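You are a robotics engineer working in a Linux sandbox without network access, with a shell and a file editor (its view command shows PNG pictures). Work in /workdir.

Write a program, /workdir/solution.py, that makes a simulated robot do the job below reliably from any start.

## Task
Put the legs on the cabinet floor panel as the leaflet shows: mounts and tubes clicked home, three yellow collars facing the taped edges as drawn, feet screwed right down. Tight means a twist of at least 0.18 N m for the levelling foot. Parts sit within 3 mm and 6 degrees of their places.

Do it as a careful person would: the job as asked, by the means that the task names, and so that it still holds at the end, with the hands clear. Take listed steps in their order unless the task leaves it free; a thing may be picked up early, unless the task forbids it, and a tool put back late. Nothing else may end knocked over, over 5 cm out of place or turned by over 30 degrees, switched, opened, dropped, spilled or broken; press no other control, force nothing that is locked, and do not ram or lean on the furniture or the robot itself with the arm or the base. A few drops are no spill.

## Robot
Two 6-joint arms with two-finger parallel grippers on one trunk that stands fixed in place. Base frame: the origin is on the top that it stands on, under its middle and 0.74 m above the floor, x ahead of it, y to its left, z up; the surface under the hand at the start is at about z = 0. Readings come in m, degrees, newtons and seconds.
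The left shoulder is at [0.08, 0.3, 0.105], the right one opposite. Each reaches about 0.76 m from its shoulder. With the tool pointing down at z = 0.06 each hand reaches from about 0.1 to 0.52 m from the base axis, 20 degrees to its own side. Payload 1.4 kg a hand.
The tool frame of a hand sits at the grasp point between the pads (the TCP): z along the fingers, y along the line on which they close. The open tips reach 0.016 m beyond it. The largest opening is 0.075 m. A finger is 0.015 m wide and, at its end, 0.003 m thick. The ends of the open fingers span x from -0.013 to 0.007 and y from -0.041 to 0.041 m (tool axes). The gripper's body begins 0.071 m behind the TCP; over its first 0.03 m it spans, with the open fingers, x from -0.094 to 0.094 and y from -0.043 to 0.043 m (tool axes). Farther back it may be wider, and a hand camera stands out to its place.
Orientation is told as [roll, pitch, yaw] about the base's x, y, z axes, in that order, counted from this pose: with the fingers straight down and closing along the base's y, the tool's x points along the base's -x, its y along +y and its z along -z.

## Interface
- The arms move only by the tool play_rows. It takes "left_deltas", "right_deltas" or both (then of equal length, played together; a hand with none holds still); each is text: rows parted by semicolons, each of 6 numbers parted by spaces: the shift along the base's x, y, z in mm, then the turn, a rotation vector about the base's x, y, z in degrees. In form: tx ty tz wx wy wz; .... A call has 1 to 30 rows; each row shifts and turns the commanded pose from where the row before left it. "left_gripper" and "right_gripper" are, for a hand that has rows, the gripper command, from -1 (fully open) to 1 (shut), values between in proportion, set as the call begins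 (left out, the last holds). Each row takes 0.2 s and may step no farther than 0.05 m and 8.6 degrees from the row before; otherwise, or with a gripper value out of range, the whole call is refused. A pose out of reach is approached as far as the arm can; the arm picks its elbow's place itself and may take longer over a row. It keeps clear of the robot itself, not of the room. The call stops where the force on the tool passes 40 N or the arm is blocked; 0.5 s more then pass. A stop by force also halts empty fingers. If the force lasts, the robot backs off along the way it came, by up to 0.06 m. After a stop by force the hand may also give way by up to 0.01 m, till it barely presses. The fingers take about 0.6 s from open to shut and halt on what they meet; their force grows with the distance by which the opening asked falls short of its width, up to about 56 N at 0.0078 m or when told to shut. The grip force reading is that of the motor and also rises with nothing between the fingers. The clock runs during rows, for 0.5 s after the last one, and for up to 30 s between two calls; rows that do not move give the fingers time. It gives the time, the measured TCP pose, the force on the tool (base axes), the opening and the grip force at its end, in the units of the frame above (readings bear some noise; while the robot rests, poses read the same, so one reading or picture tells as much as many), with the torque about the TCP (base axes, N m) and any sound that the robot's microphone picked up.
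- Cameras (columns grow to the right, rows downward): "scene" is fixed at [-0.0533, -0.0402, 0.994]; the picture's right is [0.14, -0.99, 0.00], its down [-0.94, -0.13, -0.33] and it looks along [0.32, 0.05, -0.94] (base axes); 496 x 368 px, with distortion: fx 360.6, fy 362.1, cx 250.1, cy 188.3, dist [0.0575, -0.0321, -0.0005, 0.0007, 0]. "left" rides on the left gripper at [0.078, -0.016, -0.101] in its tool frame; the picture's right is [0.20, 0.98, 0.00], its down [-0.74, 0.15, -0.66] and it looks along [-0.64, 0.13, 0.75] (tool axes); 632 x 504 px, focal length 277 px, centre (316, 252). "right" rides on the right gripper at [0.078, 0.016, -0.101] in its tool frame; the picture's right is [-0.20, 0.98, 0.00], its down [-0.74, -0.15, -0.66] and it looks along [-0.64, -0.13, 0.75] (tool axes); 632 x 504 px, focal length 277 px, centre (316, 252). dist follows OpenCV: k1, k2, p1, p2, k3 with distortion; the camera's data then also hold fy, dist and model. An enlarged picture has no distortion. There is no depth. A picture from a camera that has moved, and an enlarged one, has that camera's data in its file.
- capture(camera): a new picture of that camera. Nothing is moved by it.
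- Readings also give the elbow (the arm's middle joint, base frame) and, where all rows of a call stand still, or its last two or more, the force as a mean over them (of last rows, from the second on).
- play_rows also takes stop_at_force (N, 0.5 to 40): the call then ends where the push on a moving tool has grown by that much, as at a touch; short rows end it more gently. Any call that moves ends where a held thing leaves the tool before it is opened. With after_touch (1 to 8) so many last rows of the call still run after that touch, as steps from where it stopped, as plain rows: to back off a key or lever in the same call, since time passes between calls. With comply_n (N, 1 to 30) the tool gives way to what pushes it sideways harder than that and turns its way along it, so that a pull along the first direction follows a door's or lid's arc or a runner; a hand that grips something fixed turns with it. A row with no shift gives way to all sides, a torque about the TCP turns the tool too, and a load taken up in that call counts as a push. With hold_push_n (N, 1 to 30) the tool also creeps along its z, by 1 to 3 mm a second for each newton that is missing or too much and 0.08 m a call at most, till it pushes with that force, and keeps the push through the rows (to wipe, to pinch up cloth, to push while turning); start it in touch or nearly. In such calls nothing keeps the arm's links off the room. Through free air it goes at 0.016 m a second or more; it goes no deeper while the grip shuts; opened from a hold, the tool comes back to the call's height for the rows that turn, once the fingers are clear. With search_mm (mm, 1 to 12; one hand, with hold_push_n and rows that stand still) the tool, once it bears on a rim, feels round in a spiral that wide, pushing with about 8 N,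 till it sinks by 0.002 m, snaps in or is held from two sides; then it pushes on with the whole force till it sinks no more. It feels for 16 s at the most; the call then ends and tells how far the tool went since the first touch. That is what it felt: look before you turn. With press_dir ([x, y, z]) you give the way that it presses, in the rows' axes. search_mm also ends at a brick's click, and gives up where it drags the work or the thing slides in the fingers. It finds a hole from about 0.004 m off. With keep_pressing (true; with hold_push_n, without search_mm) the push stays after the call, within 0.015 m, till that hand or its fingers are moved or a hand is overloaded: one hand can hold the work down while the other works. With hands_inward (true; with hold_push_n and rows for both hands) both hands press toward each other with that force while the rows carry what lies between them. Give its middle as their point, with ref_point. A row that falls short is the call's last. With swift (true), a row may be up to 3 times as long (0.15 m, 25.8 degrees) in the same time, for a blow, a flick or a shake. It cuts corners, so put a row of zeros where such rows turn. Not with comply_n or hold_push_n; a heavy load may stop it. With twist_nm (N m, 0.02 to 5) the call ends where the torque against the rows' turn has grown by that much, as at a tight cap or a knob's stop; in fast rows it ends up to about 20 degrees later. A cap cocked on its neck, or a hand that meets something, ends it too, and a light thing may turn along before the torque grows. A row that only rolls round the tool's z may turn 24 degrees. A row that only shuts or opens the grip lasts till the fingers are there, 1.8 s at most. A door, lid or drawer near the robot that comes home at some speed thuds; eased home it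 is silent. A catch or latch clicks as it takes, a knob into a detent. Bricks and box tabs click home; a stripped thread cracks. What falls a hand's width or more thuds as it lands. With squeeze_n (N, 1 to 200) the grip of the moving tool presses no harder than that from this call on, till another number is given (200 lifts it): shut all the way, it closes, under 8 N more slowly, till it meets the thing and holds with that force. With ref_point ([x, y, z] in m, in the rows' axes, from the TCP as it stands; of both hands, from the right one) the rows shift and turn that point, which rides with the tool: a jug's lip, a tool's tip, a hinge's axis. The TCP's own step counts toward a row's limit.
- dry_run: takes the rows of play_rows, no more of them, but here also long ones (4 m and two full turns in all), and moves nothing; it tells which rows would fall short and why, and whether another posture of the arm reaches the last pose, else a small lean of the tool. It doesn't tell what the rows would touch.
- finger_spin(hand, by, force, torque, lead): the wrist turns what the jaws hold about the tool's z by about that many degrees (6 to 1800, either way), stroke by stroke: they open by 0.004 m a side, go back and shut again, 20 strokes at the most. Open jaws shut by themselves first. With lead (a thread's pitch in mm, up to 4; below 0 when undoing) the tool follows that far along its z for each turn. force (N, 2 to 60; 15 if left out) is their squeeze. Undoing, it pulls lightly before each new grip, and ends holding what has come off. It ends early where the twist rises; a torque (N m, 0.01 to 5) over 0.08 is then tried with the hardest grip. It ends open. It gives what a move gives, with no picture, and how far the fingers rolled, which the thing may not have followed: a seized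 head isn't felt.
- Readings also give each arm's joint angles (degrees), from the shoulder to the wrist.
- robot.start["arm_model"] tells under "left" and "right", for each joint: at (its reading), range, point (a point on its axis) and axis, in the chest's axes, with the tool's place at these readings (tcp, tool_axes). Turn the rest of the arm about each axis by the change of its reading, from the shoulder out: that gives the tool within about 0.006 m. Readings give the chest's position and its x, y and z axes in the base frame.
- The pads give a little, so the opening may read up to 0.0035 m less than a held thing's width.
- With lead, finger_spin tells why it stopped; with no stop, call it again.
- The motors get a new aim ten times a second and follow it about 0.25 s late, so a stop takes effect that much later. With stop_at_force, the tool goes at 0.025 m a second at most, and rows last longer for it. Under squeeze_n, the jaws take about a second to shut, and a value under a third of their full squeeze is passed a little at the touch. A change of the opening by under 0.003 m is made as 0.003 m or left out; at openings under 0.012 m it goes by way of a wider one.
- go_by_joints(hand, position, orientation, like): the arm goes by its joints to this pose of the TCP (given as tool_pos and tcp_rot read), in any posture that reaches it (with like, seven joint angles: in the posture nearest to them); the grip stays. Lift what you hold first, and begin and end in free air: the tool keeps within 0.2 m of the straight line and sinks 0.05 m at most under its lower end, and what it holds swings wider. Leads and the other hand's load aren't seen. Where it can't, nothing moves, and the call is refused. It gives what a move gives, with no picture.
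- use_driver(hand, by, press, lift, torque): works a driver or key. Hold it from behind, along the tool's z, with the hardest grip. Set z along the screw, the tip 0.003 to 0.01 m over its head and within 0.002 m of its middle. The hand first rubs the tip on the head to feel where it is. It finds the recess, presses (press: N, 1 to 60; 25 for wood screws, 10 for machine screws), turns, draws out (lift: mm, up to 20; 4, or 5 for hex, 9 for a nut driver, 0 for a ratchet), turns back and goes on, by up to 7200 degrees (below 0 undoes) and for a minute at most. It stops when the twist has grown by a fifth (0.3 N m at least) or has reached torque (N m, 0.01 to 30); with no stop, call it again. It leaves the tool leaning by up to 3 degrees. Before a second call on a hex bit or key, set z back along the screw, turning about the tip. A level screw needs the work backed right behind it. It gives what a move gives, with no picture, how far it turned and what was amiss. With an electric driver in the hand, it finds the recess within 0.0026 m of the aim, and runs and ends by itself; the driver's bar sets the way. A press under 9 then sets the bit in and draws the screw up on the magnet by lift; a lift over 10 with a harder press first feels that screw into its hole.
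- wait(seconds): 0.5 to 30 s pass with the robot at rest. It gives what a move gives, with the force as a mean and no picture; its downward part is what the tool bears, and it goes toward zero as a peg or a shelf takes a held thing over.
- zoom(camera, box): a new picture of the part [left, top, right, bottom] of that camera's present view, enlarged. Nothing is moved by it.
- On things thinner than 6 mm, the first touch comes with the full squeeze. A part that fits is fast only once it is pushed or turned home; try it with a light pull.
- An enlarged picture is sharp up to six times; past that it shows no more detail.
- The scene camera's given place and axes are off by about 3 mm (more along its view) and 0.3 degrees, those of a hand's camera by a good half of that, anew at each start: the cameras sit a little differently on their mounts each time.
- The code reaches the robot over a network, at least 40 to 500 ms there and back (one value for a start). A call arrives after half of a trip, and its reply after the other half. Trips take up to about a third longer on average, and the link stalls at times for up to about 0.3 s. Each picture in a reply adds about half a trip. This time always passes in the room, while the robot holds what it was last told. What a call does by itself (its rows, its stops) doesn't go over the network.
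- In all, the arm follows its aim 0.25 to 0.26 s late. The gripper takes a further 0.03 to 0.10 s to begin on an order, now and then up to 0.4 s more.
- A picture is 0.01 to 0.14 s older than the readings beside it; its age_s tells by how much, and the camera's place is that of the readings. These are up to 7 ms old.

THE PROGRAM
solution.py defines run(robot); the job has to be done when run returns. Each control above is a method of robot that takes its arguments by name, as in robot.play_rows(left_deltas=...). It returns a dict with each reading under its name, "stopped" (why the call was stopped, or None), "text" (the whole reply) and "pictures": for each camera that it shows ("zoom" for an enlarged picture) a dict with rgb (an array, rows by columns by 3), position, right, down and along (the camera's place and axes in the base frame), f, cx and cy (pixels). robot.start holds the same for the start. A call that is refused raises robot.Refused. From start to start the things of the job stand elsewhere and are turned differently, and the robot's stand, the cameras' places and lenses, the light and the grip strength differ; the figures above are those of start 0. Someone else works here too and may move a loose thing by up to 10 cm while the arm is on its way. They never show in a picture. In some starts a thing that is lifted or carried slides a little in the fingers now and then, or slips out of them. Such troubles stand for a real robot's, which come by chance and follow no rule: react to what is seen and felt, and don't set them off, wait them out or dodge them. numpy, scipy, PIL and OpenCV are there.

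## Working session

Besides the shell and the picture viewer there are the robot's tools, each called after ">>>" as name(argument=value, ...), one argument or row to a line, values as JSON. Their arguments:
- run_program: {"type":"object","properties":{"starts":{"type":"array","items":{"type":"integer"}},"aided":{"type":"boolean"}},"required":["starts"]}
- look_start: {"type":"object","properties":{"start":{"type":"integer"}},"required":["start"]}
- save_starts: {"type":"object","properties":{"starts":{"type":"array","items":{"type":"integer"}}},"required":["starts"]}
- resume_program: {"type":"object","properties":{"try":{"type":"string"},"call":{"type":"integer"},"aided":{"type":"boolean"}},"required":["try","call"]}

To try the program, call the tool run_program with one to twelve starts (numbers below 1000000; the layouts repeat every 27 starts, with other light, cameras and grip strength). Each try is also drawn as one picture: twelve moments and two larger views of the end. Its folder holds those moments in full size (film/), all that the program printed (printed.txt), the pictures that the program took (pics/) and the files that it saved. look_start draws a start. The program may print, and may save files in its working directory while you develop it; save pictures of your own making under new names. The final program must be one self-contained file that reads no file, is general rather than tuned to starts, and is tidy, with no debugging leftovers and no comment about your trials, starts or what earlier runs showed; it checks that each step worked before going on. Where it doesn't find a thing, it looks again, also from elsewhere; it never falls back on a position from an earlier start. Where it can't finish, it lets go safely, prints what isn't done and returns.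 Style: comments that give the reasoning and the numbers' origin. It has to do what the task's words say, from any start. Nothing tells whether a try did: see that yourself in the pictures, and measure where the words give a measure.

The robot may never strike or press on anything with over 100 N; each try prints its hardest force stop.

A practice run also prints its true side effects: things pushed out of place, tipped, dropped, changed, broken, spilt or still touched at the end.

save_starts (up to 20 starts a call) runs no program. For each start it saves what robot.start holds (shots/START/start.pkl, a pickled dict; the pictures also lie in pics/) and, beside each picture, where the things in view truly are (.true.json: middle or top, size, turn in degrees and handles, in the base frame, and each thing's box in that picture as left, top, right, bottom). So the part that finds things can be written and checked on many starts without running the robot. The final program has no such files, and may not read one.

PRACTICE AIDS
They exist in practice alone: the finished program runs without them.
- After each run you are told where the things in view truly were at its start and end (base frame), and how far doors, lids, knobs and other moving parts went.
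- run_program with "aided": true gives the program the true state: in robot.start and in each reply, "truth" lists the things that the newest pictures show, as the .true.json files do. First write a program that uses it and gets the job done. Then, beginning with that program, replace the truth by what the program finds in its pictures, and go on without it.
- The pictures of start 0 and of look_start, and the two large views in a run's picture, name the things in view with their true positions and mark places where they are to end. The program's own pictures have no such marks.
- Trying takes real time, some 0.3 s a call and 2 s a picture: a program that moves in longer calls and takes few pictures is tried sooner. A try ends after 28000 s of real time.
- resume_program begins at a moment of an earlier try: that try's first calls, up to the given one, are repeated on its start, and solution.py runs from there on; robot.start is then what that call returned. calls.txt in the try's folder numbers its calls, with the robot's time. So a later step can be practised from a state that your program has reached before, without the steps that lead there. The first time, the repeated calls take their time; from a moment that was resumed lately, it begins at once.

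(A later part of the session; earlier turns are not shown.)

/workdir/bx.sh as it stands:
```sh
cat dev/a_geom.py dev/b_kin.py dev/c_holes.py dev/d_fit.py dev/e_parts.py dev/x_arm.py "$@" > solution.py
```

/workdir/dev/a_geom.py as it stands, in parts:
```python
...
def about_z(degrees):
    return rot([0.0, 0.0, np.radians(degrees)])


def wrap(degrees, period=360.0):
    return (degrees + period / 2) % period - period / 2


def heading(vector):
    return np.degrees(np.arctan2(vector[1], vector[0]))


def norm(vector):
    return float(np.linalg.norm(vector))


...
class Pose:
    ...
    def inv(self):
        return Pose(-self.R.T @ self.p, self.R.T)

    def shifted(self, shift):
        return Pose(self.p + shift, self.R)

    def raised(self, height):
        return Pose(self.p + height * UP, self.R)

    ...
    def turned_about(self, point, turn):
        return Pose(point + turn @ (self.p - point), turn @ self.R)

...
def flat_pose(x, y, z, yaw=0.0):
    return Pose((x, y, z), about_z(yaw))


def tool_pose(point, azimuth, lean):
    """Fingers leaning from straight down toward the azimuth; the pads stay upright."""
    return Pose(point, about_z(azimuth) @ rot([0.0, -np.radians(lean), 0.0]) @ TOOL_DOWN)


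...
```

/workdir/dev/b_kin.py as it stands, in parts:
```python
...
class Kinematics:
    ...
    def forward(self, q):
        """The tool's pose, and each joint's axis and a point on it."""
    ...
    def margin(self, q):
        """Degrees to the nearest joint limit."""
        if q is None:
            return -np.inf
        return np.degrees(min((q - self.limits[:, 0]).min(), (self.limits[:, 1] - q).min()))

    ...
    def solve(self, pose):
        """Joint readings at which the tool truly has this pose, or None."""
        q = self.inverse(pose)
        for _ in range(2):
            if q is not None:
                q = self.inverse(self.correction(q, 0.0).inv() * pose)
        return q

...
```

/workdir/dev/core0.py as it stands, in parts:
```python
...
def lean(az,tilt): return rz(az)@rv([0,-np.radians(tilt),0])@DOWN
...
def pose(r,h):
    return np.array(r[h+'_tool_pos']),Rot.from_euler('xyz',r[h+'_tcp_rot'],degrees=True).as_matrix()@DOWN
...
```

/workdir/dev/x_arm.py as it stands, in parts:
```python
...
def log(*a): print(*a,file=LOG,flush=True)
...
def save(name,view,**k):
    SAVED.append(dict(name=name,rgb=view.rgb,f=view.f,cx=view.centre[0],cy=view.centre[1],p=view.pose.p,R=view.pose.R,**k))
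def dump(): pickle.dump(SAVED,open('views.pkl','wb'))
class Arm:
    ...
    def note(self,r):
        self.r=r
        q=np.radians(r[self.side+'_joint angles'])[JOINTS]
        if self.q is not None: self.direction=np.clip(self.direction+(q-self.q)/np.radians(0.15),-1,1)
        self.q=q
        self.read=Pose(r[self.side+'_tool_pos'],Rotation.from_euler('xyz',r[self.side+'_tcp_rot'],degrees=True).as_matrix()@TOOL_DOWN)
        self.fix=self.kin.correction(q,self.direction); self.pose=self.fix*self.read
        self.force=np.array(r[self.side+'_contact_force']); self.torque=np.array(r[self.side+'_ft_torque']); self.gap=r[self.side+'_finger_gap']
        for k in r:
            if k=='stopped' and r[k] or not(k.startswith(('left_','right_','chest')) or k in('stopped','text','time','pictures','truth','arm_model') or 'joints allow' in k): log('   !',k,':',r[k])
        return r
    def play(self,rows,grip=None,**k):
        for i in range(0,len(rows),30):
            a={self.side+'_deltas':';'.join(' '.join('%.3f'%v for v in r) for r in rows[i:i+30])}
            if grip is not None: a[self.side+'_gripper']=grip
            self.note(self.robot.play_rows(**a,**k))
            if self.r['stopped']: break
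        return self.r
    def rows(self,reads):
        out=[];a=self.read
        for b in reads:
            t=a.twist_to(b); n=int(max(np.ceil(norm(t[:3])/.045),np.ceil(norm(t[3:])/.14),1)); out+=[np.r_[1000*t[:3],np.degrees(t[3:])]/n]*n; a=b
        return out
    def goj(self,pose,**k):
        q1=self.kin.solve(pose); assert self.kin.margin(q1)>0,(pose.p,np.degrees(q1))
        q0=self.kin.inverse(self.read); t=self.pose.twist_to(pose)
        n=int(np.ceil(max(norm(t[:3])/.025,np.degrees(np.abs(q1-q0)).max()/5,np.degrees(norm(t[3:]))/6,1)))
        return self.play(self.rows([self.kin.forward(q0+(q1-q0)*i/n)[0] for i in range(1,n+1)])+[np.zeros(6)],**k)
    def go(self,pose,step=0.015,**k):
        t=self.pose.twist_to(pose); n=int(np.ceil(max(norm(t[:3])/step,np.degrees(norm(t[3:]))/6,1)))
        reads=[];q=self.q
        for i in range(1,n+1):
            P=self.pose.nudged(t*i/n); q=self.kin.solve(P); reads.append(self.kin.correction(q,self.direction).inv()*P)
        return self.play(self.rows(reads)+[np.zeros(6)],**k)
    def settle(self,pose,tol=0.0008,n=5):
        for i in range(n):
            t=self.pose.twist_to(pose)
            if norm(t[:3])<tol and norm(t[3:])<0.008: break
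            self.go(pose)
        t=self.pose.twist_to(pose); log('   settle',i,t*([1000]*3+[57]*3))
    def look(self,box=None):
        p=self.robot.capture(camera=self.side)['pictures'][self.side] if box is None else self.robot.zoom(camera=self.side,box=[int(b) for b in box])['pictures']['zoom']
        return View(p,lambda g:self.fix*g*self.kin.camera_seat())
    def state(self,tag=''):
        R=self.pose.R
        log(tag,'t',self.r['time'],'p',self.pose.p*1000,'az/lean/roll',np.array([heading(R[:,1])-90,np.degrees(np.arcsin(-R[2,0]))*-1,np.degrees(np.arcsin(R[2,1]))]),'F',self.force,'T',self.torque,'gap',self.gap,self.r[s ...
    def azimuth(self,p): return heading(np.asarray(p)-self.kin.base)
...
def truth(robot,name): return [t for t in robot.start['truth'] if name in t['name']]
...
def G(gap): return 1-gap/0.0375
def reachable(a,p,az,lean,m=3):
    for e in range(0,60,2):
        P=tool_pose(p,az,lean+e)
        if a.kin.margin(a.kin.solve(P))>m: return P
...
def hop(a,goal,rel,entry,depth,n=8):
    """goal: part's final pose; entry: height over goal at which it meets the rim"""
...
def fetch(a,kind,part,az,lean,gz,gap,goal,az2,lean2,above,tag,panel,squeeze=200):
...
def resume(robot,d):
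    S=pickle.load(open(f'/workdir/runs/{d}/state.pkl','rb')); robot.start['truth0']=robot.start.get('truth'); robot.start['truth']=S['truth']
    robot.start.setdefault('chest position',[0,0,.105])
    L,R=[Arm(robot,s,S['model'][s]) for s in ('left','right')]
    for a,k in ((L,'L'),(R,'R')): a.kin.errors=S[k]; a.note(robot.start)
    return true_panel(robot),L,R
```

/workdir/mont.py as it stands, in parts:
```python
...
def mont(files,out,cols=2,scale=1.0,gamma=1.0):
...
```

View /workdir/v/a.png

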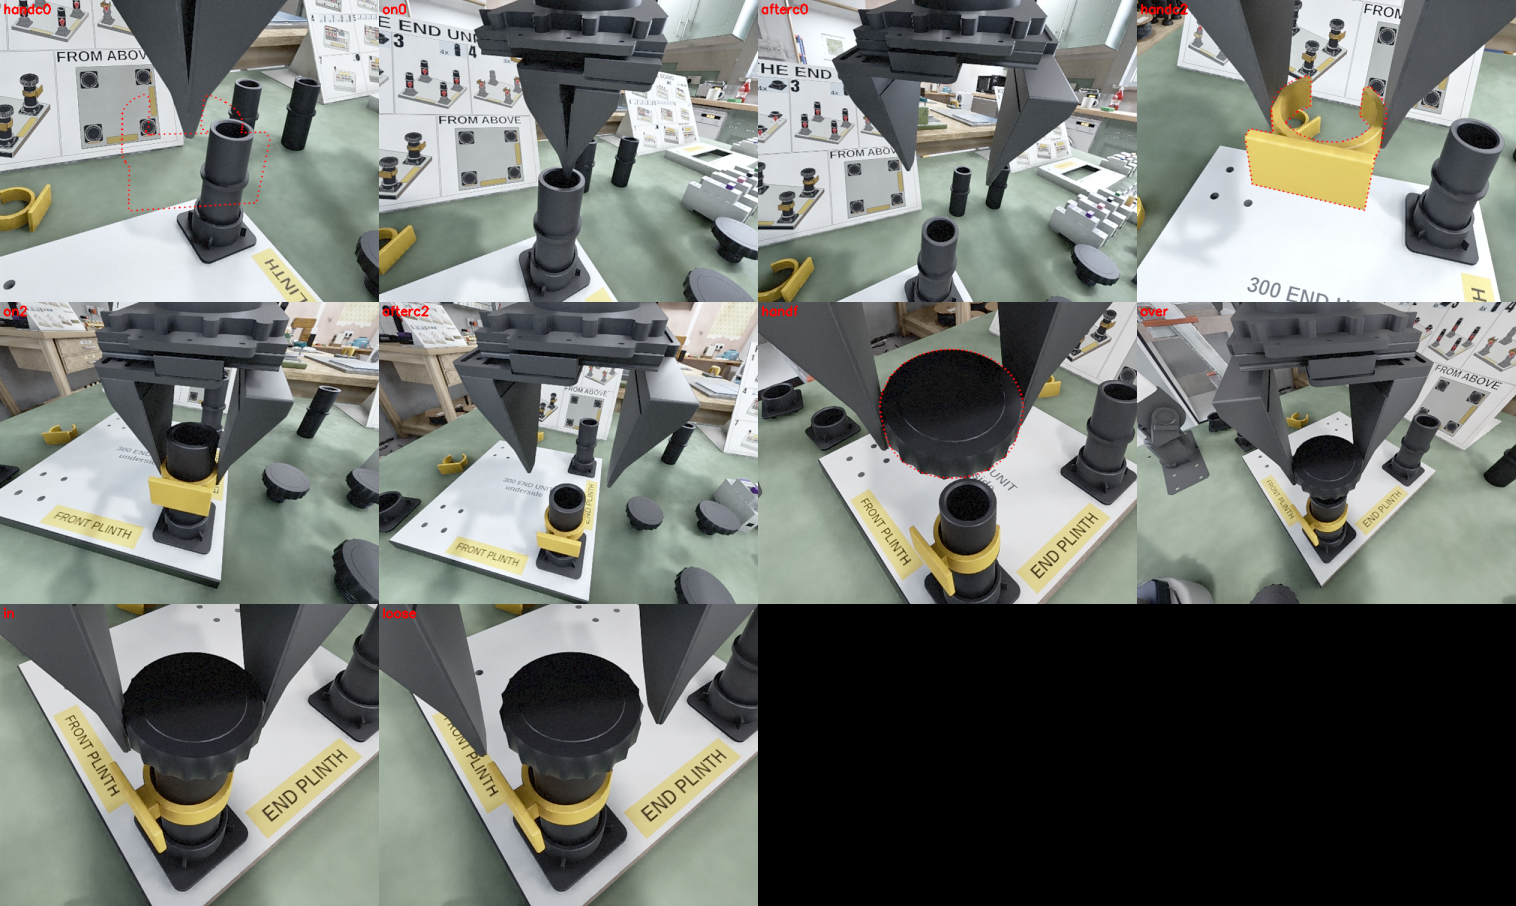

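```bash
cd /workdir && tail -2 runs/012_start0/calls.txt; sed -i "s/'pictures','truth','arm_model')/'pictures','truth','truth0','arm_model')/" dev/x_arm.py; cat > dev/e8.py <<'EOF'
def orbit(a,c,deg,dz=0,step=8,**k):
    n=int(np.ceil(abs(deg)/step)); P=[a.pose.turned_about(c,about_z(deg*i/n)).raised(dz*i/n) for i in range(1,n+1)]
    return a.play(a.rows([a.fix.inv()*p for p in P])+[Z],**k)
def run(robot):
  try:
    panel,L,R=resume(robot,'011_start0')
    c=R.pose.p.copy(); az=R.azimuth(c)
    for i in range(14):
        P=tool_pose(c,az+60,0); R.go(P); R.settle(P,.001,2); R.play([Z],grip=1,squeeze_n=20); R.state('grip')
        for j in range(2):
            orbit(R,c,-60,-.0005,twist_nm=.5); R.state('  turn')
            if R.r['stopped']: break
        st=R.r['stopped']
        R.play([Z],grip=G(.068)); v=R.look([160,70,475,322]); r=robot.wait(seconds=.5)
        log([ (t['centre'],t['yaw']) for t in r['truth'] if abs(t['centre'][0]-.2)<.02 and abs(t['centre'][1]+.033)<.01])
        if i%3==0 or st: save(f'f{i}',v)
        c[2]-=.001
        if st: break
  finally: dump()
EOF
sh bx.sh dev/e8.py
```

```text
248 356.3 s play_rows
249 356.4 s zoom
```

>>> resume_program(
  try="012_start0",
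  call=249,
  aided=true,
)

```text
start 0: the program ran to its end; ended at 507 s after 88 calls; force stops 0; side effects: none; picture: runs/013_start0/film.png
truly, at the start (base frame, m): cabinet floor panel middle [0.29, 0.059, 0.009], turned -91.0 degrees; plinth collar middle [0.395, 0.244, 0.012], turned -62.0 degrees; plinth collar middle [0.449, 0.342, 0.012], turned -95.0 degrees; plinth collar middle [0.487, 0.123, 0.012], turned -31.0 degrees; leg mount middle [0.197, 0.241, 0.018], turned -85.0 degrees; leg tube middle [0.374, -0.122, 0.052], turned -87.0 degrees; levelling foot middle [0.104, -0.063, 0.021], turned -75.0 degrees; leg mount middle [0.163, 0.356, 0.018], turned -104.0 degrees; leg tube middle [0.382, -0.211, 0.052], turned -77.0 degrees; levelling foot middle [0.182, -0.191, 0.021], turned -87.0 degrees; leg mount middle [0.292, 0.246, 0.018], turned -81.0 degrees; leg tube middle [0.502, -0.155, 0.052], turned -104.0 degrees; levelling foot middle [0.278, -0.144, 0.021], turned -61.0 degrees; leg mount middle [0.286, 0.344, 0.018], turned -104.0 degrees; leg tube middle [0.485, -0.247, 0.052], turned -69.0 degrees; levelling foot middle [0.297, -0.257, 0.021], turned -83.0 degrees
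truly, at the end (base frame, m): cabinet floor panel middle [0.289, 0.058, 0.009], turned -91.0 degrees; plinth collar middle [0.325, 0.239, 0.012], turned -65.0 degrees; plinth collar middle [0.191, -0.031, 0.098], turned -92.0 degrees; plinth collar middle [0.487, 0.123, 0.012], turned -31.0 degrees; leg mount middle [0.197, 0.241, 0.018], turned -85.0 degrees; leg tube middle [0.201, -0.032, 0.075], turned -58.0 degrees; levelling foot middle [0.104, -0.063, 0.021], turned -75.0 degrees; leg mount middle [0.163, 0.356, 0.018], turned -104.0 degrees; leg tube middle [0.376, -0.036, 0.074], turned -53.0 degrees; levelling foot middle [0.182, -0.191, 0.021], turned -87.0 degrees; leg mount middle [0.376, -0.036, 0.027], turned -92.0 degrees; leg tube middle [0.502, -0.155, 0.052], turned -104.0 degrees; levelling foot middle [0.201, -0.032, 0.122], turned -35.0 degrees; leg mount middle [0.201, -0.032, 0.028], turned -92.0 degrees; leg tube middle [0.485, -0.247, 0.052], turned -69.0 degrees; levelling foot middle [0.297, -0.257, 0.021], turned -83.0 degrees
```

```bash
cd /workdir && cat > lg.sh <<'EOF'
d=$(ls -d runs/* | tail -1); [ -n "$1" ] && d=$(ls -d runs/$1* | tail -1)
grep -v settle $d/log.txt | sed 's/az.lean.roll//; s/  */ /g' | cut -c1-${2:-170}
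EOF
sh lg.sh 013 250
```

```text
 ! 2.00 times; it has an f, cx and cy of its own : 
 ! 2.00 times; it has an f, cx and cy of its own : 
 ! 2.00 times; it has an f, cx and cy of its own : 
 ! 2.00 times; it has an f, cx and cy of its own : 
grip t 363.2 p [197.61 -31.23 148.82] [-237. -0.07 -0.24] F [-0.4 -3.5 -0.3] T [0.02 0.08 0.04] gap 0.053 16.8
 ! heard : pop
 turn t 365.6 p [196.72 -28.94 149.58] [64.26 -0.31 -0.55] F [3.1 4.2 2.8] T [-0.07 0.06 0.08] gap 0.053 16.6
 turn t 368.1 p [199.31 -28.91 149.21] [ 3.81 -0.3 -0.75] F [1.1 4.6 2.8] T [-0.09 -0.01 0.01] gap 0.053 16.7
[([0.192, -0.032, 0.098], -92.0), ([0.201, -0.033, 0.075], -58.0), ([0.201, -0.033, 0.13], -153.0), ([0.201, -0.033, 0.028], -92.0)]
grip t 379.8 p [197.7 -31.47 145.77] [-236.98 0.13 -0.34] F [-1. -3. -0.8] T [0.06 0.07 0.05] gap 0.0527 16.1
 turn t 382.2 p [197.48 -30.17 145.44] [63.76 -0. -0.64] F [ 0.3 -0.6 -0.1] T [0. 0.04 0.05] gap 0.0527 16.0
 turn t 384.5 p [198.98 -28.61 145.15] [ 3.81 0.1 -1.14] F [-0.8 -1.2 0. ] T [0.02 0.01 0.14] gap 0.0527 16.4
[([0.192, -0.032, 0.098], -91.0), ([0.201, -0.033, 0.075], -58.0), ([0.201, -0.033, 0.129], 89.0), ([0.201, -0.033, 0.028], -92.0)]
grip t 395.3 p [197.59 -30.75 144.5 ] [-237.19 -0.07 -0.44] F [1.1 5.3 2.5] T [-0.1 0.01 -0.03] gap 0.0524 15.7
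 turn t 397.7 p [197.7 -29.49 144.61] [63.56 0.3 -0.63] F [-2.4 -3. 0.4] T [-0.01 -0.02 0.07] gap 0.0524 16.6
 turn t 400.1 p [199.9 -27.97 143.99] [ 3.71 0.28 -1.46] F [-0.4 1.4 0.2] T [0.03 0. 0.03] gap 0.0524 16.4
[([0.192, -0.032, 0.098], -91.0), ([0.201, -0.033, 0.075], -58.0), ([0.201, -0.033, 0.128], -30.0), ([0.201, -0.033, 0.028], -92.0)]
grip t 410.8 p [197.57 -30.97 143.1 ] [-236.94 -0.07 -0.25] F [2.3 3.4 1.7] T [-0.08 0.09 0.08] gap 0.0527 16.3
 turn t 413.2 p [198.04 -29.18 143.2 ] [64.07 -0.32 -0.25] F [3.2 5.1 1.6] T [0.01 0.09 0.09] gap 0.0527 16.6
 turn t 415.6 p [200.64 -28.68 142.51] [ 4.02 -0.01 -0.74] F [0.3 1.4 0.2] T [0.05 0.02 0.06] gap 0.0527 16.8
[([0.192, -0.032, 0.098], -91.0), ([0.201, -0.032, 0.075], -58.0), ([0.201, -0.032, 0.127], -148.0), ([0.201, -0.032, 0.028], -92.0)]
grip t 425.4 p [199.5 -31.13 142.61] [-237.07 -0.05 -0.08] F [-0.6 -0.1 -0.8] T [ 0.09 0.02 -0.04] gap 0.053 15.9
 turn t 427.8 p [197.94 -31.5 142.15] [63.97 -0.62 -0.35] F [-1.5 -1.9 0.7] T [-0.01 -0.02 0.07] gap 0.053 16.9
 turn t 430.1 p [197.85 -30.29 141.81] [ 3.92 -0.6 -0.56] F [0.7 1.9 0.4] T [-0.04 -0.01 0.05] gap 0.053 16.6
[([0.192, -0.032, 0.098], -92.0), ([0.201, -0.033, 0.075], -58.0), ([0.201, -0.033, 0.126], 93.0), ([0.201, -0.033, 0.028], -93.0)]
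grip t 440.9 p [198.77 -29.89 142.16] [-236.97 0.04 -0.23] F [2.1 5. 2.5] T [-0.08 0.09 0.02] gap 0.0527 16.3
 turn t 443.3 p [198.86 -30.11 141.72] [64.26 0.28 -0.44] F [-3.5 -4.7 -0.8] T [0.05 0. 0.04] gap 0.0527 17.1
 turn t 445.7 p [199.4 -29.27 141.36] [ 4. -0.2 -1.15] F [0.7 0. 0.7] T [0.04 0. 0.04] gap 0.0527 16.6
[([0.192, -0.032, 0.098], -92.0), ([0.201, -0.033, 0.075], -58.0), ([0.201, -0.033, 0.125], -26.0), ([0.201, -0.033, 0.028], -92.0)]
grip t 456.5 p [197.78 -30.3 141.55] [-237.07 0.03 -0.14] F [1.2 0.8 0.2] T [-0.02 0.04 0.06] gap 0.0524 16.8
 turn t 458.9 p [197.34 -28.52 141.36] [63.96 -0.3 -0.44] F [-1.2 -1.2 0. ] T [-0.02 0.02 0.11] gap 0.0524 16.2
 turn t 461.2 p [200.65 -27.38 141.17] [ 4.22 -0.11 -0.84] F [ 0. 0.8 -0.1] T [-0.03 -0.01 0.05] gap 0.0524 16.5
[([0.192, -0.032, 0.098], -91.0), ([0.201, -0.033, 0.075], -57.0), ([0.201, -0.033, 0.124], -144.0), ([0.201, -0.033, 0.028], -92.0)]
grip t 472.1 p [198.68 -30.08 140.39] [-236.86 0.24 -0.53] F [0. 1.1 1.3] T [ 0. 0.05 -0.01] gap 0.053 16.1
 turn t 474.5 p [198.78 -30.62 140.15] [63.96 -0.02 -0.54] F [-1.2 -1.4 0.2] T [-0.04 -0.01 0.05] gap 0.053 16.8
 turn t 476.9 p [198.84 -29.89 140.1 ] [ 3.91 -0.1 -0.94] F [1.7 2.3 1.1] T [0.02 0.04 0.05] gap 0.053 16.2
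[([0.192, -0.032, 0.098], -92.0), ([0.201, -0.033, 0.075], -58.0), ([0.201, -0.033, 0.123], 97.0), ([0.201, -0.033, 0.028], -93.0)]
grip t 487.6 p [198.28 -29.69 140.63] [-236.86 -0.38 -0.31] F [1.9 3.6 2.5] T [-0.08 -0.02 0.08] gap 0.053 17.0
 turn t 490.0 p [199.61 -30.32 140.51] [64.06 -0.23 -0.25] F [-0.4 -1.2 -0.4] T [-0.03 0. 0.05] gap 0.053 16.7
 turn t 492.4 p [199.86 -30.6 139.73] [ 5.12 -0.14 -0.43] F [-0.2 2. 0.7] T [-0.1 -0.01 0.22] gap 0.053 16.8
[([0.192, -0.032, 0.098], -93.0), ([0.201, -0.033, 0.075], -58.0), ([0.201, -0.033, 0.122], -21.0), ([0.201, -0.033, 0.028], -93.0)]
grip t 503.4 p [198.43 -31.74 138.14] [-236.87 0.02 -0.15] F [0.3 0. 0.7] T [ 0.05 -0.01 -0.08] gap 0.0527 16.9
 ! stopped : stopped in row 4 (right hand): the torque grew by the amount asked; the commanded pose is now the measured one
 ! stopped in row 4 (right hand) : the torque grew by the amount asked; the commanded pose is now the measured one
 turn t 505.0 p [197.76 -29.78 138.19] [-251.63 0.44 -0.42] F [0.8 0.5 0.9] T [ 0.04 -0.01 0.07] gap 0.0527 17.0
[([0.191, -0.031, 0.098], -92.0), ([0.201, -0.032, 0.075], -58.0), ([0.201, -0.032, 0.122], -35.0), ([0.201, -0.032, 0.028], -92.0)]
```

```bash
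cd /workdir && sed -i "s/ or 'joints allow' in k)/ or 'joints allow' in k or 'times; it' in k or 'stopped in row' in k)/" dev/x_arm.py; cat >> dev/x_arm.py <<'EOF'
def orbit(a,c,deg,dz=0,step=8,**k):
    n=int(np.ceil(abs(deg)/step)); P=[a.pose.turned_about(c,about_z(deg*i/n)).raised(dz*i/n) for i in range(1,n+1)]
    return a.play(a.rows([a.kin.forward(a.kin.solve(p))[0].shifted(a.read.p-a.kin.forward(a.kin.solve(a.pose))[0].p) for p in P])+[Z],**k)
def legtruth(robot,c):
    r=robot.wait(seconds=.5); log('     ',[(t['name'][-5:],t['centre'],t['yaw'],t['tilt']) for t in r['truth'] if norm(np.array(t['centre'][:2])-c[:2])<.02])
EOF
cat > dev/e8.py <<'EOF'
def run(robot):
  try:
    panel,L,R=resume(robot,'011_start0')
    c=R.pose.p.copy(); az=R.azimuth(c); legtruth(robot,c)
    for i in range(3):
        P=tool_pose(c,az+30,0); R.go(P); R.settle(P,.001,3); R.state('at'); R.play([Z],grip=1,squeeze_n=10); R.state('grip'); R.look(); legtruth(robot,c)
        if i==0: R.play([[0,0,-5,0,0,0],Z]); R.state('load')
        for j in range(4):
            orbit(R,c,-15,-.0001); R.state('  turn')
        R.look(); legtruth(robot,c)
        if i==0: R.play([[0,0,5,0,0,0],Z])
        R.play([Z],grip=G(.068)); R.state('open')
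    R.settle(tool_pose(c,az,0)); R.note(robot.finger_spin(hand='right',by=1200,force=10,torque=.3,lead=3)); R.state('spun'); R.look(); legtruth(robot,c)
  finally: dump()
EOF
sh bx.sh dev/e8.py
```

```text
(no output)
```

>>> resume_program(
  try="012_start0",
  call=249,
  aided=true,
)

```text
start 0: the program ran to its end; ended at 471 s after 49 calls; force stops 0; side effects: none; picture: runs/014_start0/film.png
truly, at the start (base frame, m): cabinet floor panel middle [0.29, 0.059, 0.009], turned -91.0 degrees; plinth collar middle [0.395, 0.244, 0.012], turned -62.0 degrees; plinth collar middle [0.449, 0.342, 0.012], turned -95.0 degrees; plinth collar middle [0.487, 0.123, 0.012], turned -31.0 degrees; leg mount middle [0.197, 0.241, 0.018], turned -85.0 degrees; leg tube middle [0.374, -0.122, 0.052], turned -87.0 degrees; levelling foot middle [0.104, -0.063, 0.021], turned -75.0 degrees; leg mount middle [0.163, 0.356, 0.018], turned -104.0 degrees; leg tube middle [0.382, -0.211, 0.052], turned -77.0 degrees; levelling foot middle [0.182, -0.191, 0.021], turned -87.0 degrees; leg mount middle [0.292, 0.246, 0.018], turned -81.0 degrees; leg tube middle [0.502, -0.155, 0.052], turned -104.0 degrees; levelling foot middle [0.278, -0.144, 0.021], turned -61.0 degrees; leg mount middle [0.286, 0.344, 0.018], turned -104.0 degrees; leg tube middle [0.485, -0.247, 0.052], turned -69.0 degrees; levelling foot middle [0.297, -0.257, 0.021], turned -83.0 degrees
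truly, at the end (base frame, m): cabinet floor panel middle [0.289, 0.058, 0.009], turned -91.0 degrees; plinth collar middle [0.325, 0.239, 0.012], turned -65.0 degrees; plinth collar middle [0.191, -0.032, 0.096], turned -92.0 degrees; plinth collar middle [0.487, 0.123, 0.012], turned -31.0 degrees; leg mount middle [0.197, 0.241, 0.018], turned -85.0 degrees; leg tube middle [0.2, -0.032, 0.074], turned -58.0 degrees; levelling foot middle [0.104, -0.063, 0.021], turned -75.0 degrees; leg mount middle [0.163, 0.356, 0.018], turned -104.0 degrees; leg tube middle [0.376, -0.036, 0.074], turned -53.0 degrees; levelling foot middle [0.182, -0.191, 0.021], turned -87.0 degrees; leg mount middle [0.376, -0.036, 0.027], turned -91.0 degrees; leg tube middle [0.502, -0.155, 0.052], turned -104.0 degrees; levelling foot middle [0.2, -0.032, 0.128], turned 52.0 degrees; leg mount middle [0.2, -0.032, 0.027], turned -92.0 degrees; leg tube middle [0.485, -0.247, 0.052], turned -69.0 degrees; levelling foot middle [0.297, -0.257, 0.021], turned -83.0 degrees
```

```bash
cd /workdir && sh lg.sh 014 250
```

```text
 [('ollar', [0.192, -0.032, 0.097], -91.0, 2), (' tube', [0.201, -0.033, 0.075], -56.0, 0), (' foot', [0.201, -0.033, 0.13], -34.0, 0), ('mount', [0.201, -0.033, 0.027], -91.0, 0)]
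at t 362.3 p [197.5 -31.73 146.28] [-267.33 0.11 0.38] F [0.7 1.5 0.5] T [0. 0.01 0.01] gap 0.0704 0.1
grip t 364.3 p [197.68 -31.78 145.79] [-267.4 0.3 -0.04] F [-2.1 -3.2 0.6] T [ 0.02 -0.02 0.05] gap 0.0527 14.0
 [('ollar', [0.191, -0.032, 0.097], -91.0, 3), (' tube', [0.2, -0.032, 0.075], -56.0, 0), (' foot', [0.2, -0.032, 0.13], -34.0, 0), ('mount', [0.201, -0.033, 0.027], -91.0, 0)]
load t 366.4 p [198.07 -31.3 145.38] [-267.33 0.11 -0.24] F [1.1 3.4 5.1] T [-0.04 0.13 -0.01] gap 0.0527 14.7
 turn t 367.6 p [197.57 -31.59 144.95] [78.96 -0.18 -0.23] F [-0.4 -0.6 1.6] T [-0.09 0.22 0.05] gap 0.0527 14.2
 turn t 368.8 p [197.28 -31.5 144.84] [63.86 -0.51 -0.34] F [ 0.7 -1.1 0.9] T [0.03 0.26 0.05] gap 0.0527 14.2
 turn t 370.0 p [197.37 -30.86 144.76] [49.16 -0.53 -0.16] F [ 0.7 -0.4 2.5] T [ 0.13 -0.01 0.07] gap 0.0527 14.0
 turn t 371.2 p [197.2 -30.48 144.63] [34.55 -0.13 -0.28] F [0. 0.8 2.8] T [0.09 0. 0.05] gap 0.0527 14.0
 [('ollar', [0.191, -0.032, 0.096], -92.0, 2), (' tube', [0.2, -0.032, 0.074], -58.0, 0), (' foot', [0.2, -0.032, 0.129], -92.0, 0), ('mount', [0.2, -0.032, 0.027], -92.0, 0)]
open t 374.4 p [197.77 -31.13 144.92] [34.15 0.15 -0.05] F [-0.8 -1.1 -0.8] T [-0.02 -0.01 0. ] gap 0.0677 0.1
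at t 378.2 p [198.55 -31.89 146.41] [-267.18 0.11 0.21] F [-0.5 1.4 0.6] T [ 0. -0.01 0. ] gap 0.0677 0.1
grip t 379.9 p [198.21 -32.64 147.14] [-267.07 -0.11 0.04] F [-1.3 -1.4 0.1] T [ 0. -0.01 0.02] gap 0.053 8.1
 [('ollar', [0.191, -0.032, 0.096], -92.0, 2), (' tube', [0.2, -0.032, 0.074], -58.0, 0), (' foot', [0.2, -0.032, 0.129], -92.0, 0), ('mount', [0.2, -0.032, 0.027], -92.0, 0)]
 turn t 382.4 p [196.92 -32.06 146.99] [78.97 -0.28 -0.23] F [-0.3 -1.5 -0.2] T [0.06 0.14 0.05] gap 0.053 8.2
 turn t 383.5 p [196.67 -31.74 147.1 ] [64.06 -0.03 -0.14] F [-0.3 -1.6 0.9] T [0.12 0.06 0.04] gap 0.053 8.3
 turn t 384.7 p [196.26 -31.1 146.67] [49.55 0.06 -0.25] F [-0.4 -0.7 0.5] T [0.16 0.06 0.09] gap 0.053 8.3
 turn t 385.9 p [196.25 -31.15 146.72] [34.64 0.07 -0.18] F [-0.1 -1. -0.4] T [0.11 0.05 0.08] gap 0.053 8.1
 [('ollar', [0.191, -0.032, 0.096], -92.0, 3), (' tube', [0.2, -0.032, 0.074], -58.0, 0), (' foot', [0.2, -0.032, 0.129], -150.0, 0), ('mount', [0.2, -0.032, 0.027], -92.0, 0)]
open t 388.1 p [196.15 -30.87 146.62] [34.35 -0.02 -0.18] F [0.4 0.9 0.5] T [ 0. -0.02 0.04] gap 0.0683 0.2
at t 391.9 p [198.14 -31.49 147.04] [-267.57 -0.18 0.22] F [0.6 1.4 0.9] T [-0.02 -0.02 0.02] gap 0.0683 0.1
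grip t 393.7 p [197.72 -31.76 146.99] [-267.17 0. 0.05] F [ 0.1 -0.3 -0.8] T [-0.04 0.03 0.05] gap 0.0534 6.5
 [('ollar', [0.191, -0.032, 0.096], -92.0, 3), (' tube', [0.2, -0.032, 0.074], -58.0, 0), (' foot', [0.2, -0.032, 0.129], -150.0, 0), ('mount', [0.2, -0.032, 0.027], -92.0, 0)]
 turn t 396.1 p [196.74 -31.35 146.82] [78.96 0.22 -0.32] F [-0.7 -3.1 -0.4] T [0.03 0.12 0.03] gap 0.0534 6.8
 turn t 397.3 p [196.55 -30.95 146.65] [64.06 0.19 -0.44] F [-0.1 -1.2 -0.2] T [0.06 0.1 0.04] gap 0.0534 6.2
 turn t 398.4 p [197.17 -30.91 146.56] [49.35 0.26 -0.45] F [-0.2 -0.9 0.9] T [ 0.07 -0.04 0.06] gap 0.0534 5.5
 turn t 399.6 p [197.47 -30.35 146.15] [34.35 0.44 -0.54] F [0.1 1.1 1.1] T [ 0.06 -0.02 0.05] gap 0.0534 6.5
 [('ollar', [0.191, -0.032, 0.096], -92.0, 2), (' tube', [0.2, -0.032, 0.074], -58.0, 0), (' foot', [0.2, -0.032, 0.128], 151.0, 0), ('mount', [0.2, -0.032, 0.027], -92.0, 0)]
open t 401.8 p [197.17 -29.88 146.71] [33.97 0.08 -0.32] F [0.1 0.3 2. ] T [-0.06 0.01 0.05] gap 0.0683 0.0
 ! fingers rolled : 103.0
 ! strokes : 5
spun t 470.0 p [199.74 -34.61 129.42] [-64.33 0.4 0.48] F [ 1. 0.7 -0.5] T [0.01 0. 0.05] gap 0.0751 0.0
 [('ollar', [0.191, -0.032, 0.096], -92.0, 2), (' tube', [0.2, -0.032, 0.074], -58.0, 0), (' foot', [0.2, -0.032, 0.128], 52.0, 0), ('mount', [0.2, -0.032, 0.027], -92.0, 0)]
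```

```bash
cd /workdir && tail -1 runs/014_start0/calls.txt; cat > dev/e9.py <<'EOF'
def run(robot):
  try:
    panel,L,R=resume(robot,'011_start0')
    R.go(R.pose.raised(.025)); R.goj(reachable(R,R.pose.p*[1,1,0]+[0,0,.2],30,10))
    lean=28
    T=truth(robot,'foot')[3]; t=np.array([.376,-.036,.018+.108-.027]); az=R.azimuth(T['centre']); az2=R.azimuth(t)
    part=flat_pose(*T['centre'][:2],0,az); goal=flat_pose(*t,az2)
    rel=fetch(R,'foot',part,az,lean,.035,.072,goal,az2,lean,.027,'f',panel)
    z=hop(R,goal,rel,.027,0,4); R.play([Z],grip=G(.07)); R.state(f'open {z()}'); save('loose',R.look([160,70,475,322]))
    c=t+[0,0,.034+.009]
    for d in range(-80,81,20): log(d,R.kin.margin(R.kin.solve(tool_pose(c,az2+d,lean))))
    for i in range(12):
        orbit(R,c,wrap(az2+50-(heading(R.pose.R[:,1])-90))); P=tool_pose(c,az2+50,lean); R.settle(P,.001,3); R.play([Z],grip=1,squeeze_n=15); R.state('grip')
        R.play([[0,0,-4,0,0,0],Z])
        orbit(R,c,-100,-.0008,twist_nm=.2); R.state('  turn'); 
        if R.r['stopped']: break
        R.play([[0,0,4,0,0,0],Z]); R.play([Z],grip=G(.068)); c[2]-=.0008
        if i%2: R.look(); legtruth(robot,c)
    R.play([Z],grip=1,squeeze_n=40)
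    for i in range(16):
        orbit(R,c,-3); R.state('  tight')
        if i%2: legtruth(robot,c)
        if 'heard' in R.r or R.torque[2]>1.3: break
  finally: dump()
EOF
sh bx.sh dev/e9.py
```

```text
298 471.2 s wait
```

>>> resume_program(
  try="014_start0",
  call=298,
  aided=true,
)

```text
start 0: the program ran to its end; ended at 696 s after 147 calls; force stops 0; side effects: legs foot4 is still touched; picture: runs/015_start0/film.png
truly, at the start (base frame, m): cabinet floor panel middle [0.29, 0.059, 0.009], turned -91.0 degrees; plinth collar middle [0.395, 0.244, 0.012], turned -62.0 degrees; plinth collar middle [0.449, 0.342, 0.012], turned -95.0 degrees; plinth collar middle [0.487, 0.123, 0.012], turned -31.0 degrees; leg mount middle [0.197, 0.241, 0.018], turned -85.0 degrees; leg tube middle [0.374, -0.122, 0.052], turned -87.0 degrees; levelling foot middle [0.104, -0.063, 0.021], turned -75.0 degrees; leg mount middle [0.163, 0.356, 0.018], turned -104.0 degrees; leg tube middle [0.382, -0.211, 0.052], turned -77.0 degrees; levelling foot middle [0.182, -0.191, 0.021], turned -87.0 degrees; leg mount middle [0.292, 0.246, 0.018], turned -81.0 degrees; leg tube middle [0.502, -0.155, 0.052], turned -104.0 degrees; levelling foot middle [0.278, -0.144, 0.021], turned -61.0 degrees; leg mount middle [0.286, 0.344, 0.018], turned -104.0 degrees; leg tube middle [0.485, -0.247, 0.052], turned -69.0 degrees; levelling foot middle [0.297, -0.257, 0.021], turned -83.0 degrees
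truly, at the end (base frame, m): cabinet floor panel middle [0.35, 0.097, 0.009], turned -123.0 degrees; plinth collar middle [0.352, 0.282, 0.012], turned -33.0 degrees; plinth collar middle [0.219, 0.072, 0.096], turned -122.0 degrees; plinth collar middle [0.53, 0.091, 0.012], turned -35.0 degrees; leg mount middle [0.211, 0.275, 0.018], turned -70.0 degrees; leg tube middle [0.227, 0.067, 0.074], turned -90.0 degrees; levelling foot middle [0.104, -0.063, 0.021], turned -75.0 degrees; leg mount middle [0.163, 0.356, 0.018], turned -104.0 degrees; leg tube middle [0.375, -0.029, 0.074], turned -85.0 degrees; levelling foot middle [0.182, -0.191, 0.021], turned -87.0 degrees; leg mount middle [0.375, -0.029, 0.027], turned -123.0 degrees; leg tube middle [0.502, -0.155, 0.052], turned -104.0 degrees; levelling foot middle [0.227, 0.067, 0.128], turned 20.0 degrees; leg mount middle [0.227, 0.067, 0.027], turned -124.0 degrees; leg tube middle [0.485, -0.247, 0.052], turned -69.0 degrees; levelling foot middle [0.375, -0.029, 0.121], turned -87.0 degrees
```

```bash
cd /workdir && sh lg.sh 015 250
```

```text
at t 486.1 p [ 296.51 -257.04 34.51] [ 10.11 -27.93 0.09] F [-0.3 -0.5 0.4] T [0.02 0.05 0.04] gap 0.0721 0.1
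shut t 487.6 p [ 296.74 -257.15 34.12] [ 10.04 -28.13 0.15] F [ 0.7 -0.1 0.9] T [0.01 0.05 0.02] gap 0.0527 56.2
up t 489.4 p [ 294.31 -257.17 90.2 ] [ 10.12 -27.59 0.16] F [ 0.1 0.5 -1.5] T [ 0.01 -0.02 -0.01] gap 0.0527 56.2
 in hand foot 0.82 [ 0.53 -2.25 0.66] [-0.14 -1.08 -0.63]
hop [-0.58 0.56] [-0.19 1.48] z 21.9 t 502.8 p [374.81 -32.74 155.84] [ 38.94 -27.35 0.36] F [-0.1 0.8 0.4] T [0.01 0. 0.03] gap 0.0527 55.8
 sink z 15.3 t 504.0 p [374.99 -32.98 149.23] [ 38.94 -27.25 0.37] F [1.9 0.5 1. ] T [0.02 0.07 0.02] gap 0.0527 56.5
 sink z 9.7 t 505.2 p [374.98 -33.45 143.63] [ 38.91 -27.35 0.31] F [1. 0.5 0.1] T [ 0.15 -0.06 0.01] gap 0.0527 56.4
 sink z 9.5 t 506.3 p [374.46 -33.76 143.48] [ 38.92 -27.85 0.3 ] F [1.8 0.9 2.1] T [-0.12 0.2 0.02] gap 0.0527 56.1
 sink z 9.2 t 507.5 p [374.75 -33.97 143.2 ] [ 38.93 -28.25 0.29] F [1.3 1.5 6.7] T [-0.16 0.24 0.03] gap 0.0527 56.1
open 9.5 t 508.9 p [375.03 -33.94 143.51] [ 38.91 -28.25 0.26] F [ 0.6 0.4 -0.5] T [ 0.03 -0.03 0.02] gap 0.0697 0.0
-80 1.1133264971218835
-60 15.502423280514469
-40 26.54216702393292
-20 33.28705688952694
0 35.437417314127444
20 32.94199879600486
40 25.801433120176092
60 14.32334327193745
80 -0.4555942568385102
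grip t 515.2 p [373.31 -36.81 142.22] [ 89.81 -28.26 0.8 ] F [ 0.3 -0.3 2.2] T [-0.02 0.02 -0.02] gap 0.0524 15.6
 turn t 520.4 p [372.69 -34.72 141.29] [ -9.67 -26.6 0.42] F [-3. -2. 0.4] T [ 0.3 -0.08 0.03] gap 0.0524 15.1
 ! heard : pop
 ! heard : snap
grip t 530.5 p [374.49 -35.62 142.1 ] [-269.96 -27.93 0.08] F [1. 0.6 0.2] T [-0.02 0.01 0.02] gap 0.053 14.9
 turn t 534.9 p [374.34 -34.79 141.15] [ -9.46 -27.9 -0.11] F [-2.8 -1.5 1. ] T [-0.02 -0.04 0.01] gap 0.053 14.6
 [(' tube', [0.377, -0.036, 0.074], -52.0, 0), ('mount', [0.377, -0.036, 0.027], -91.0, 0), (' foot', [0.377, -0.036, 0.128], 106.0, 0)]
grip t 545.3 p [374.5 -36.32 139.43] [ 89.91 -27.97 0.81] F [5.2 2.8 3.1] T [-0.01 0.06 0.07] gap 0.0527 15.2
 turn t 549.7 p [374.2 -35.32 138.28] [ -9.73 -27.01 0.69] F [-4.1 -5.6 0.9] T [ 0.23 -0.06 0.03] gap 0.0527 15.8
grip t 556.9 p [374.45 -36.31 138.65] [ 89.77 -27.97 0.64] F [-1.2 0.4 -1.4] T [ 0.04 0. -0.01] gap 0.0527 14.2
 turn t 562.0 p [374.1 -35.21 137.48] [ -9.36 -26.92 0.43] F [-2. -1.7 0.7] T [ 0.13 -0.03 0.08] gap 0.0527 13.6
 [(' tube', [0.377, -0.036, 0.074], -52.0, 0), ('mount', [0.377, -0.036, 0.027], -91.0, 0), (' foot', [0.377, -0.036, 0.126], -92.0, 0)]
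grip t 573.4 p [374.49 -36.62 138.11] [ 89.98 -27.95 0.38] F [ 0.6 0.5 -0.2] T [ 0.04 0.05 -0.05] gap 0.053 13.4
 turn t 578.6 p [373.03 -33.83 137.45] [-10.01 -26.79 -0.19] F [-3.1 -4.6 -0.4] T [ 0.45 -0.1 0.08] gap 0.053 13.8
grip t 588.8 p [374.67 -36.53 137.7 ] [ 89.96 -27.76 0.66] F [-1.7 -0.5 -0.1] T [0.03 0. 0.01] gap 0.0524 14.1
 turn t 594.0 p [373.3 -34.52 137.08] [ -9.22 -26.92 0.52] F [-2.2 -2.6 -1.1] T [ 0.02 -0.05 0.1 ] gap 0.0524 13.3
 [(' tube', [0.378, -0.036, 0.074], -52.0, 0), ('mount', [0.378, -0.036, 0.027], -91.0, 0), (' foot', [0.378, -0.036, 0.125], 69.0, 0)]
grip t 605.3 p [374.89 -36.62 139.28] [-269.97 -28.45 -0.07] F [ 0.5 -0.2 1.6] T [ 0. -0.01 0.01] gap 0.053 14.4
 turn t 609.7 p [374.02 -35.44 138.23] [ -9. -28.11 -0.2 ] F [-2.1 -2.5 0.4] T [-0.04 0. 0.07] gap 0.053 14.0
grip t 618.4 p [375.12 -37.25 135.17] [-269.89 -27.86 0.38] F [-5.1 -2.5 -1.3] T [ 0.06 -0.14 -0.03] gap 0.0527 13.4
 turn t 623.6 p [373.92 -35.45 134.52] [ -8.81 -27.64 0.69] F [-1.8 -1.6 0.5] T [-0.05 0.08 0.07] gap 0.0527 13.6
 [(' tube', [0.378, -0.036, 0.074], -52.0, 0), ('mount', [0.378, -0.036, 0.027], -91.0, 0), (' foot', [0.378, -0.036, 0.123], -129.0, 0)]
grip t 635.6 p [375.32 -34.87 134.9 ] [-269.97 -28.25 0.47] F [-1.3 -0.1 0.4] T [ 0.05 -0.1 0.01] gap 0.053 14.7
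 turn t 640.9 p [375.93 -35.47 133.97] [ -9.05 -28.33 0.59] F [-0.3 -1.1 0.3] T [-0.25 0.01 0.03] gap 0.0527 14.5
grip t 650.0 p [375.07 -36.04 133.78] [ 89.98 -28.16 0.29] F [-1. 1.3 -0.8] T [-0.01 0.08 -0.01] gap 0.053 13.2
 turn t 655.5 p [374.86 -35.58 132.98] [ -9.16 -27.43 0.43] F [-1.4 -1.1 2.1] T [-0.1 0.03 0.09] gap 0.053 12.9
 [(' tube', [0.378, -0.036, 0.074], -52.0, 0), ('mount', [0.378, -0.036, 0.027], -91.0, 0), (' foot', [0.378, -0.036, 0.121], 33.0, 0)]
grip t 664.8 p [375.73 -36.27 133.16] [ 89.89 -28.06 0.29] F [-1.6 -0.6 -0.4] T [-0.02 0.02 0.01] gap 0.0524 14.3
 ! stopped : stopped in row 11 (right hand): the torque grew by the amount asked; the commanded pose is now the measured one
 turn t 669.6 p [375.02 -35.69 132.98] [ 13.93 -28.44 0.5 ] F [0.4 0.4 0.7] T [-0.04 0.01 -0.17] gap 0.0524 13.8
 tight t 671.9 p [375.47 -36.2 133.07] [ 12.37 -28.59 0.4 ] F [3.1 2.4 1.5] T [0.03 0.07 0.22] gap 0.052 37.3
 tight t 672.8 p [374.72 -35.41 132.82] [ 9.79 -28.61 0.5 ] F [-1.3 -1.4 0.5] T [-0.03 -0.04 0.29] gap 0.052 36.6
 [(' tube', [0.378, -0.036, 0.074], -52.0, 0), ('mount', [0.378, -0.036, 0.027], -91.0, 0), (' foot', [0.378, -0.036, 0.121], -46.0, 0)]
 tight t 674.9 p [374.48 -34.88 132.67] [ 6.56 -28.41 0.32] F [-2.5 -3.5 0.5] T [ 0.19 -0.24 0.39] gap 0.052 36.6
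 tight t 675.9 p [374.15 -34.67 132.66] [ 4.23 -28.53 0.32] F [-2.4 -4.8 -0.5] T [ 0.14 -0.02 0.36] gap 0.052 36.6
 [(' tube', [0.378, -0.036, 0.074], -52.0, 0), ('mount', [0.378, -0.036, 0.027], -91.0, 0), (' foot', [0.378, -0.036, 0.121], -52.0, 0)]
 tight t 677.9 p [374.21 -34.35 133.14] [ 1.4 -28.34 0.31] F [2.4 0. 0.8] T [ 0.42 -0.01 0.66] gap 0.052 36.7
 tight t 678.9 p [370.56 -34.18 132.75] [ -0.79 -27.37 0.22] F [-1.2 -3.3 -1.6] T [ 0.33 -0.15 0.78] gap 0.052 37.0
 [(' tube', [0.373, -0.035, 0.074], -54.0, 0), ('mount', [0.373, -0.035, 0.027], -93.0, 0), (' foot', [0.374, -0.035, 0.121], -56.0, 0)]
 tight t 681.0 p [369.11 -33.76 133.11] [ -3.48 -27.17 0.12] F [-0.8 -2.6 -4.6] T [0.25 0.01 0.62] gap 0.052 37.2
 tight t 682.2 p [369.27 -33.25 132.99] [ -6.58 -27.18 0.18] F [-0.5 -1.7 0. ] T [0.05 0.19 0.68] gap 0.052 37.6
 [(' tube', [0.372, -0.033, 0.074], -60.0, 0), ('mount', [0.372, -0.033, 0.027], -98.0, 0), (' foot', [0.372, -0.033, 0.121], -62.0, 0)]
 tight t 684.2 p [370.33 -32.75 132.74] [-10.29 -27.27 0.23] F [-0.6 -1.5 0.4] T [-0.03 0.21 0.58] gap 0.052 37.2
 tight t 685.2 p [370.3 -32.24 132.71] [-13.28 -27.08 0.1 ] F [-1.4 -3.5 0.3] T [0.14 0. 0.55] gap 0.052 36.6
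 [(' tube', [0.372, -0.032, 0.074], -66.0, 0), ('mount', [0.372, -0.032, 0.027], -105.0, 0), (' foot', [0.372, -0.032, 0.121], -69.0, 0)]
 tight t 687.3 p [370.46 -31.85 133.11] [-16.18 -27.1 0.15] F [-1.3 -2. -0.8] T [0.11 0.03 0.56] gap 0.052 36.4
 tight t 688.3 p [370.71 -31.93 133.1 ] [-19.55 -27.21 0.28] F [ 0. -0.6 -0.2] T [-0.19 0.3 0.52] gap 0.052 37.0
 [(' tube', [0.373, -0.032, 0.074], -72.0, 0), ('mount', [0.373, -0.032, 0.027], -111.0, 0), (' foot', [0.373, -0.032, 0.121], -75.0, 0)]
 tight t 690.5 p [371.2 -30.75 132.75] [-22.25 -27.14 0.14] F [-3.6 -6.9 -3.7] T [0.21 0.02 0.79] gap 0.052 37.1
 tight t 691.5 p [372.04 -30.93 132.53] [-25.67 -27.06 -0. ] F [-4.7 -6.4 -3.7] T [ 0.36 -0.29 0.85] gap 0.052 37.1
 [(' tube', [0.375, -0.032, 0.074], -79.0, 0), ('mount', [0.375, -0.032, 0.027], -117.0, 0), (' foot', [0.375, -0.032, 0.121], -81.0, 0)]
 tight t 693.6 p [373.82 -29.55 132.93] [-28.99 -26.99 0.2 ] F [ 0.6 -0.9 -1. ] T [0.05 0.07 0.6 ] gap 0.052 36.9
 tight t 694.5 p [373.3 -28.85 132.99] [-31.69 -26.83 0.23] F [-1.5 -2.6 -0.5] T [ 0.02 -0.12 0.74] gap 0.052 36.4
 [(' tube', [0.375, -0.029, 0.074], -85.0, 0), ('mount', [0.375, -0.029, 0.027], -123.0, 0), (' foot', [0.375, -0.029, 0.121], -87.0, 0)]
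```

```bash
cd /workdir && cat mont.py && python3 -c "
import cv2
from mont import mont
mont([cv2.imread(f'shots/{s}/pics/000_scene.png') for s in (1,2,3,4,5,7,8,10,12,14,17,19)],'v/a.png',4,1.0)
"; ls runs/012_start0/film; sed -n 155,175p runs/012_start0/calls.txt | tr '\n' ';'
```

```text
import sys,numpy as np,cv2
def mont(files,out,cols=2,scale=1.0,gamma=1.0):
    ims=[cv2.imread(f) if isinstance(f,str) else f for f in files]
    ims=[cv2.resize(i,None,fx=scale,fy=scale,interpolation=cv2.INTER_CUBIC if scale>1 else cv2.INTER_AREA) for i in ims]
    if gamma!=1: ims=[(255*(i/255.)**gamma).astype(np.uint8) for i in ims]
    h=max(i.shape[0] for i in ims);w=max(i.shape[1] for i in ims)
    rows=(len(ims)+cols-1)//cols
    M=np.zeros((rows*h,cols*w,3),np.uint8)
    for k,i in enumerate(ims):
        M[k//cols*h:k//cols*h+i.shape[0],k%cols*w:k%cols*w+i.shape[1]]=i
    cv2.imwrite(out,M)
if __name__=="__main__":
    mont(sys.argv[5:],sys.argv[1],int(sys.argv[2]),float(sys.argv[3]),float(sys.argv[4]))
00_0s.png
01_25s.png
02_43s.png
03_67s.png
04_89s.png
05_106s.png
06_135s.png
07_159s.png
08_197s.png
09_245s.png
10_291s.png
11_356s.png
155 232.0 s capture;156 236.0 s play_rows;157 238.4 s play_rows;158 240.4 s play_rows;159 241.8 s play_rows;160 242.8 s play_rows;161 243.9 s play_rows;162 245.3 s play_rows;163 246.3 s play_rows;164 247.3 s play_rows;165 248.3 s play_rows;166 249.3 s play_rows;167 250.3 s play_rows;168 251.5 s play_rows;169 253.1 s play_rows;170 255.3 s play_rows;171 257.9 s play_rows;172 257.9 s zoom;173 260.6 s play_rows;174 262.0 s play_rows;175 263.0 s play_rows;
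```

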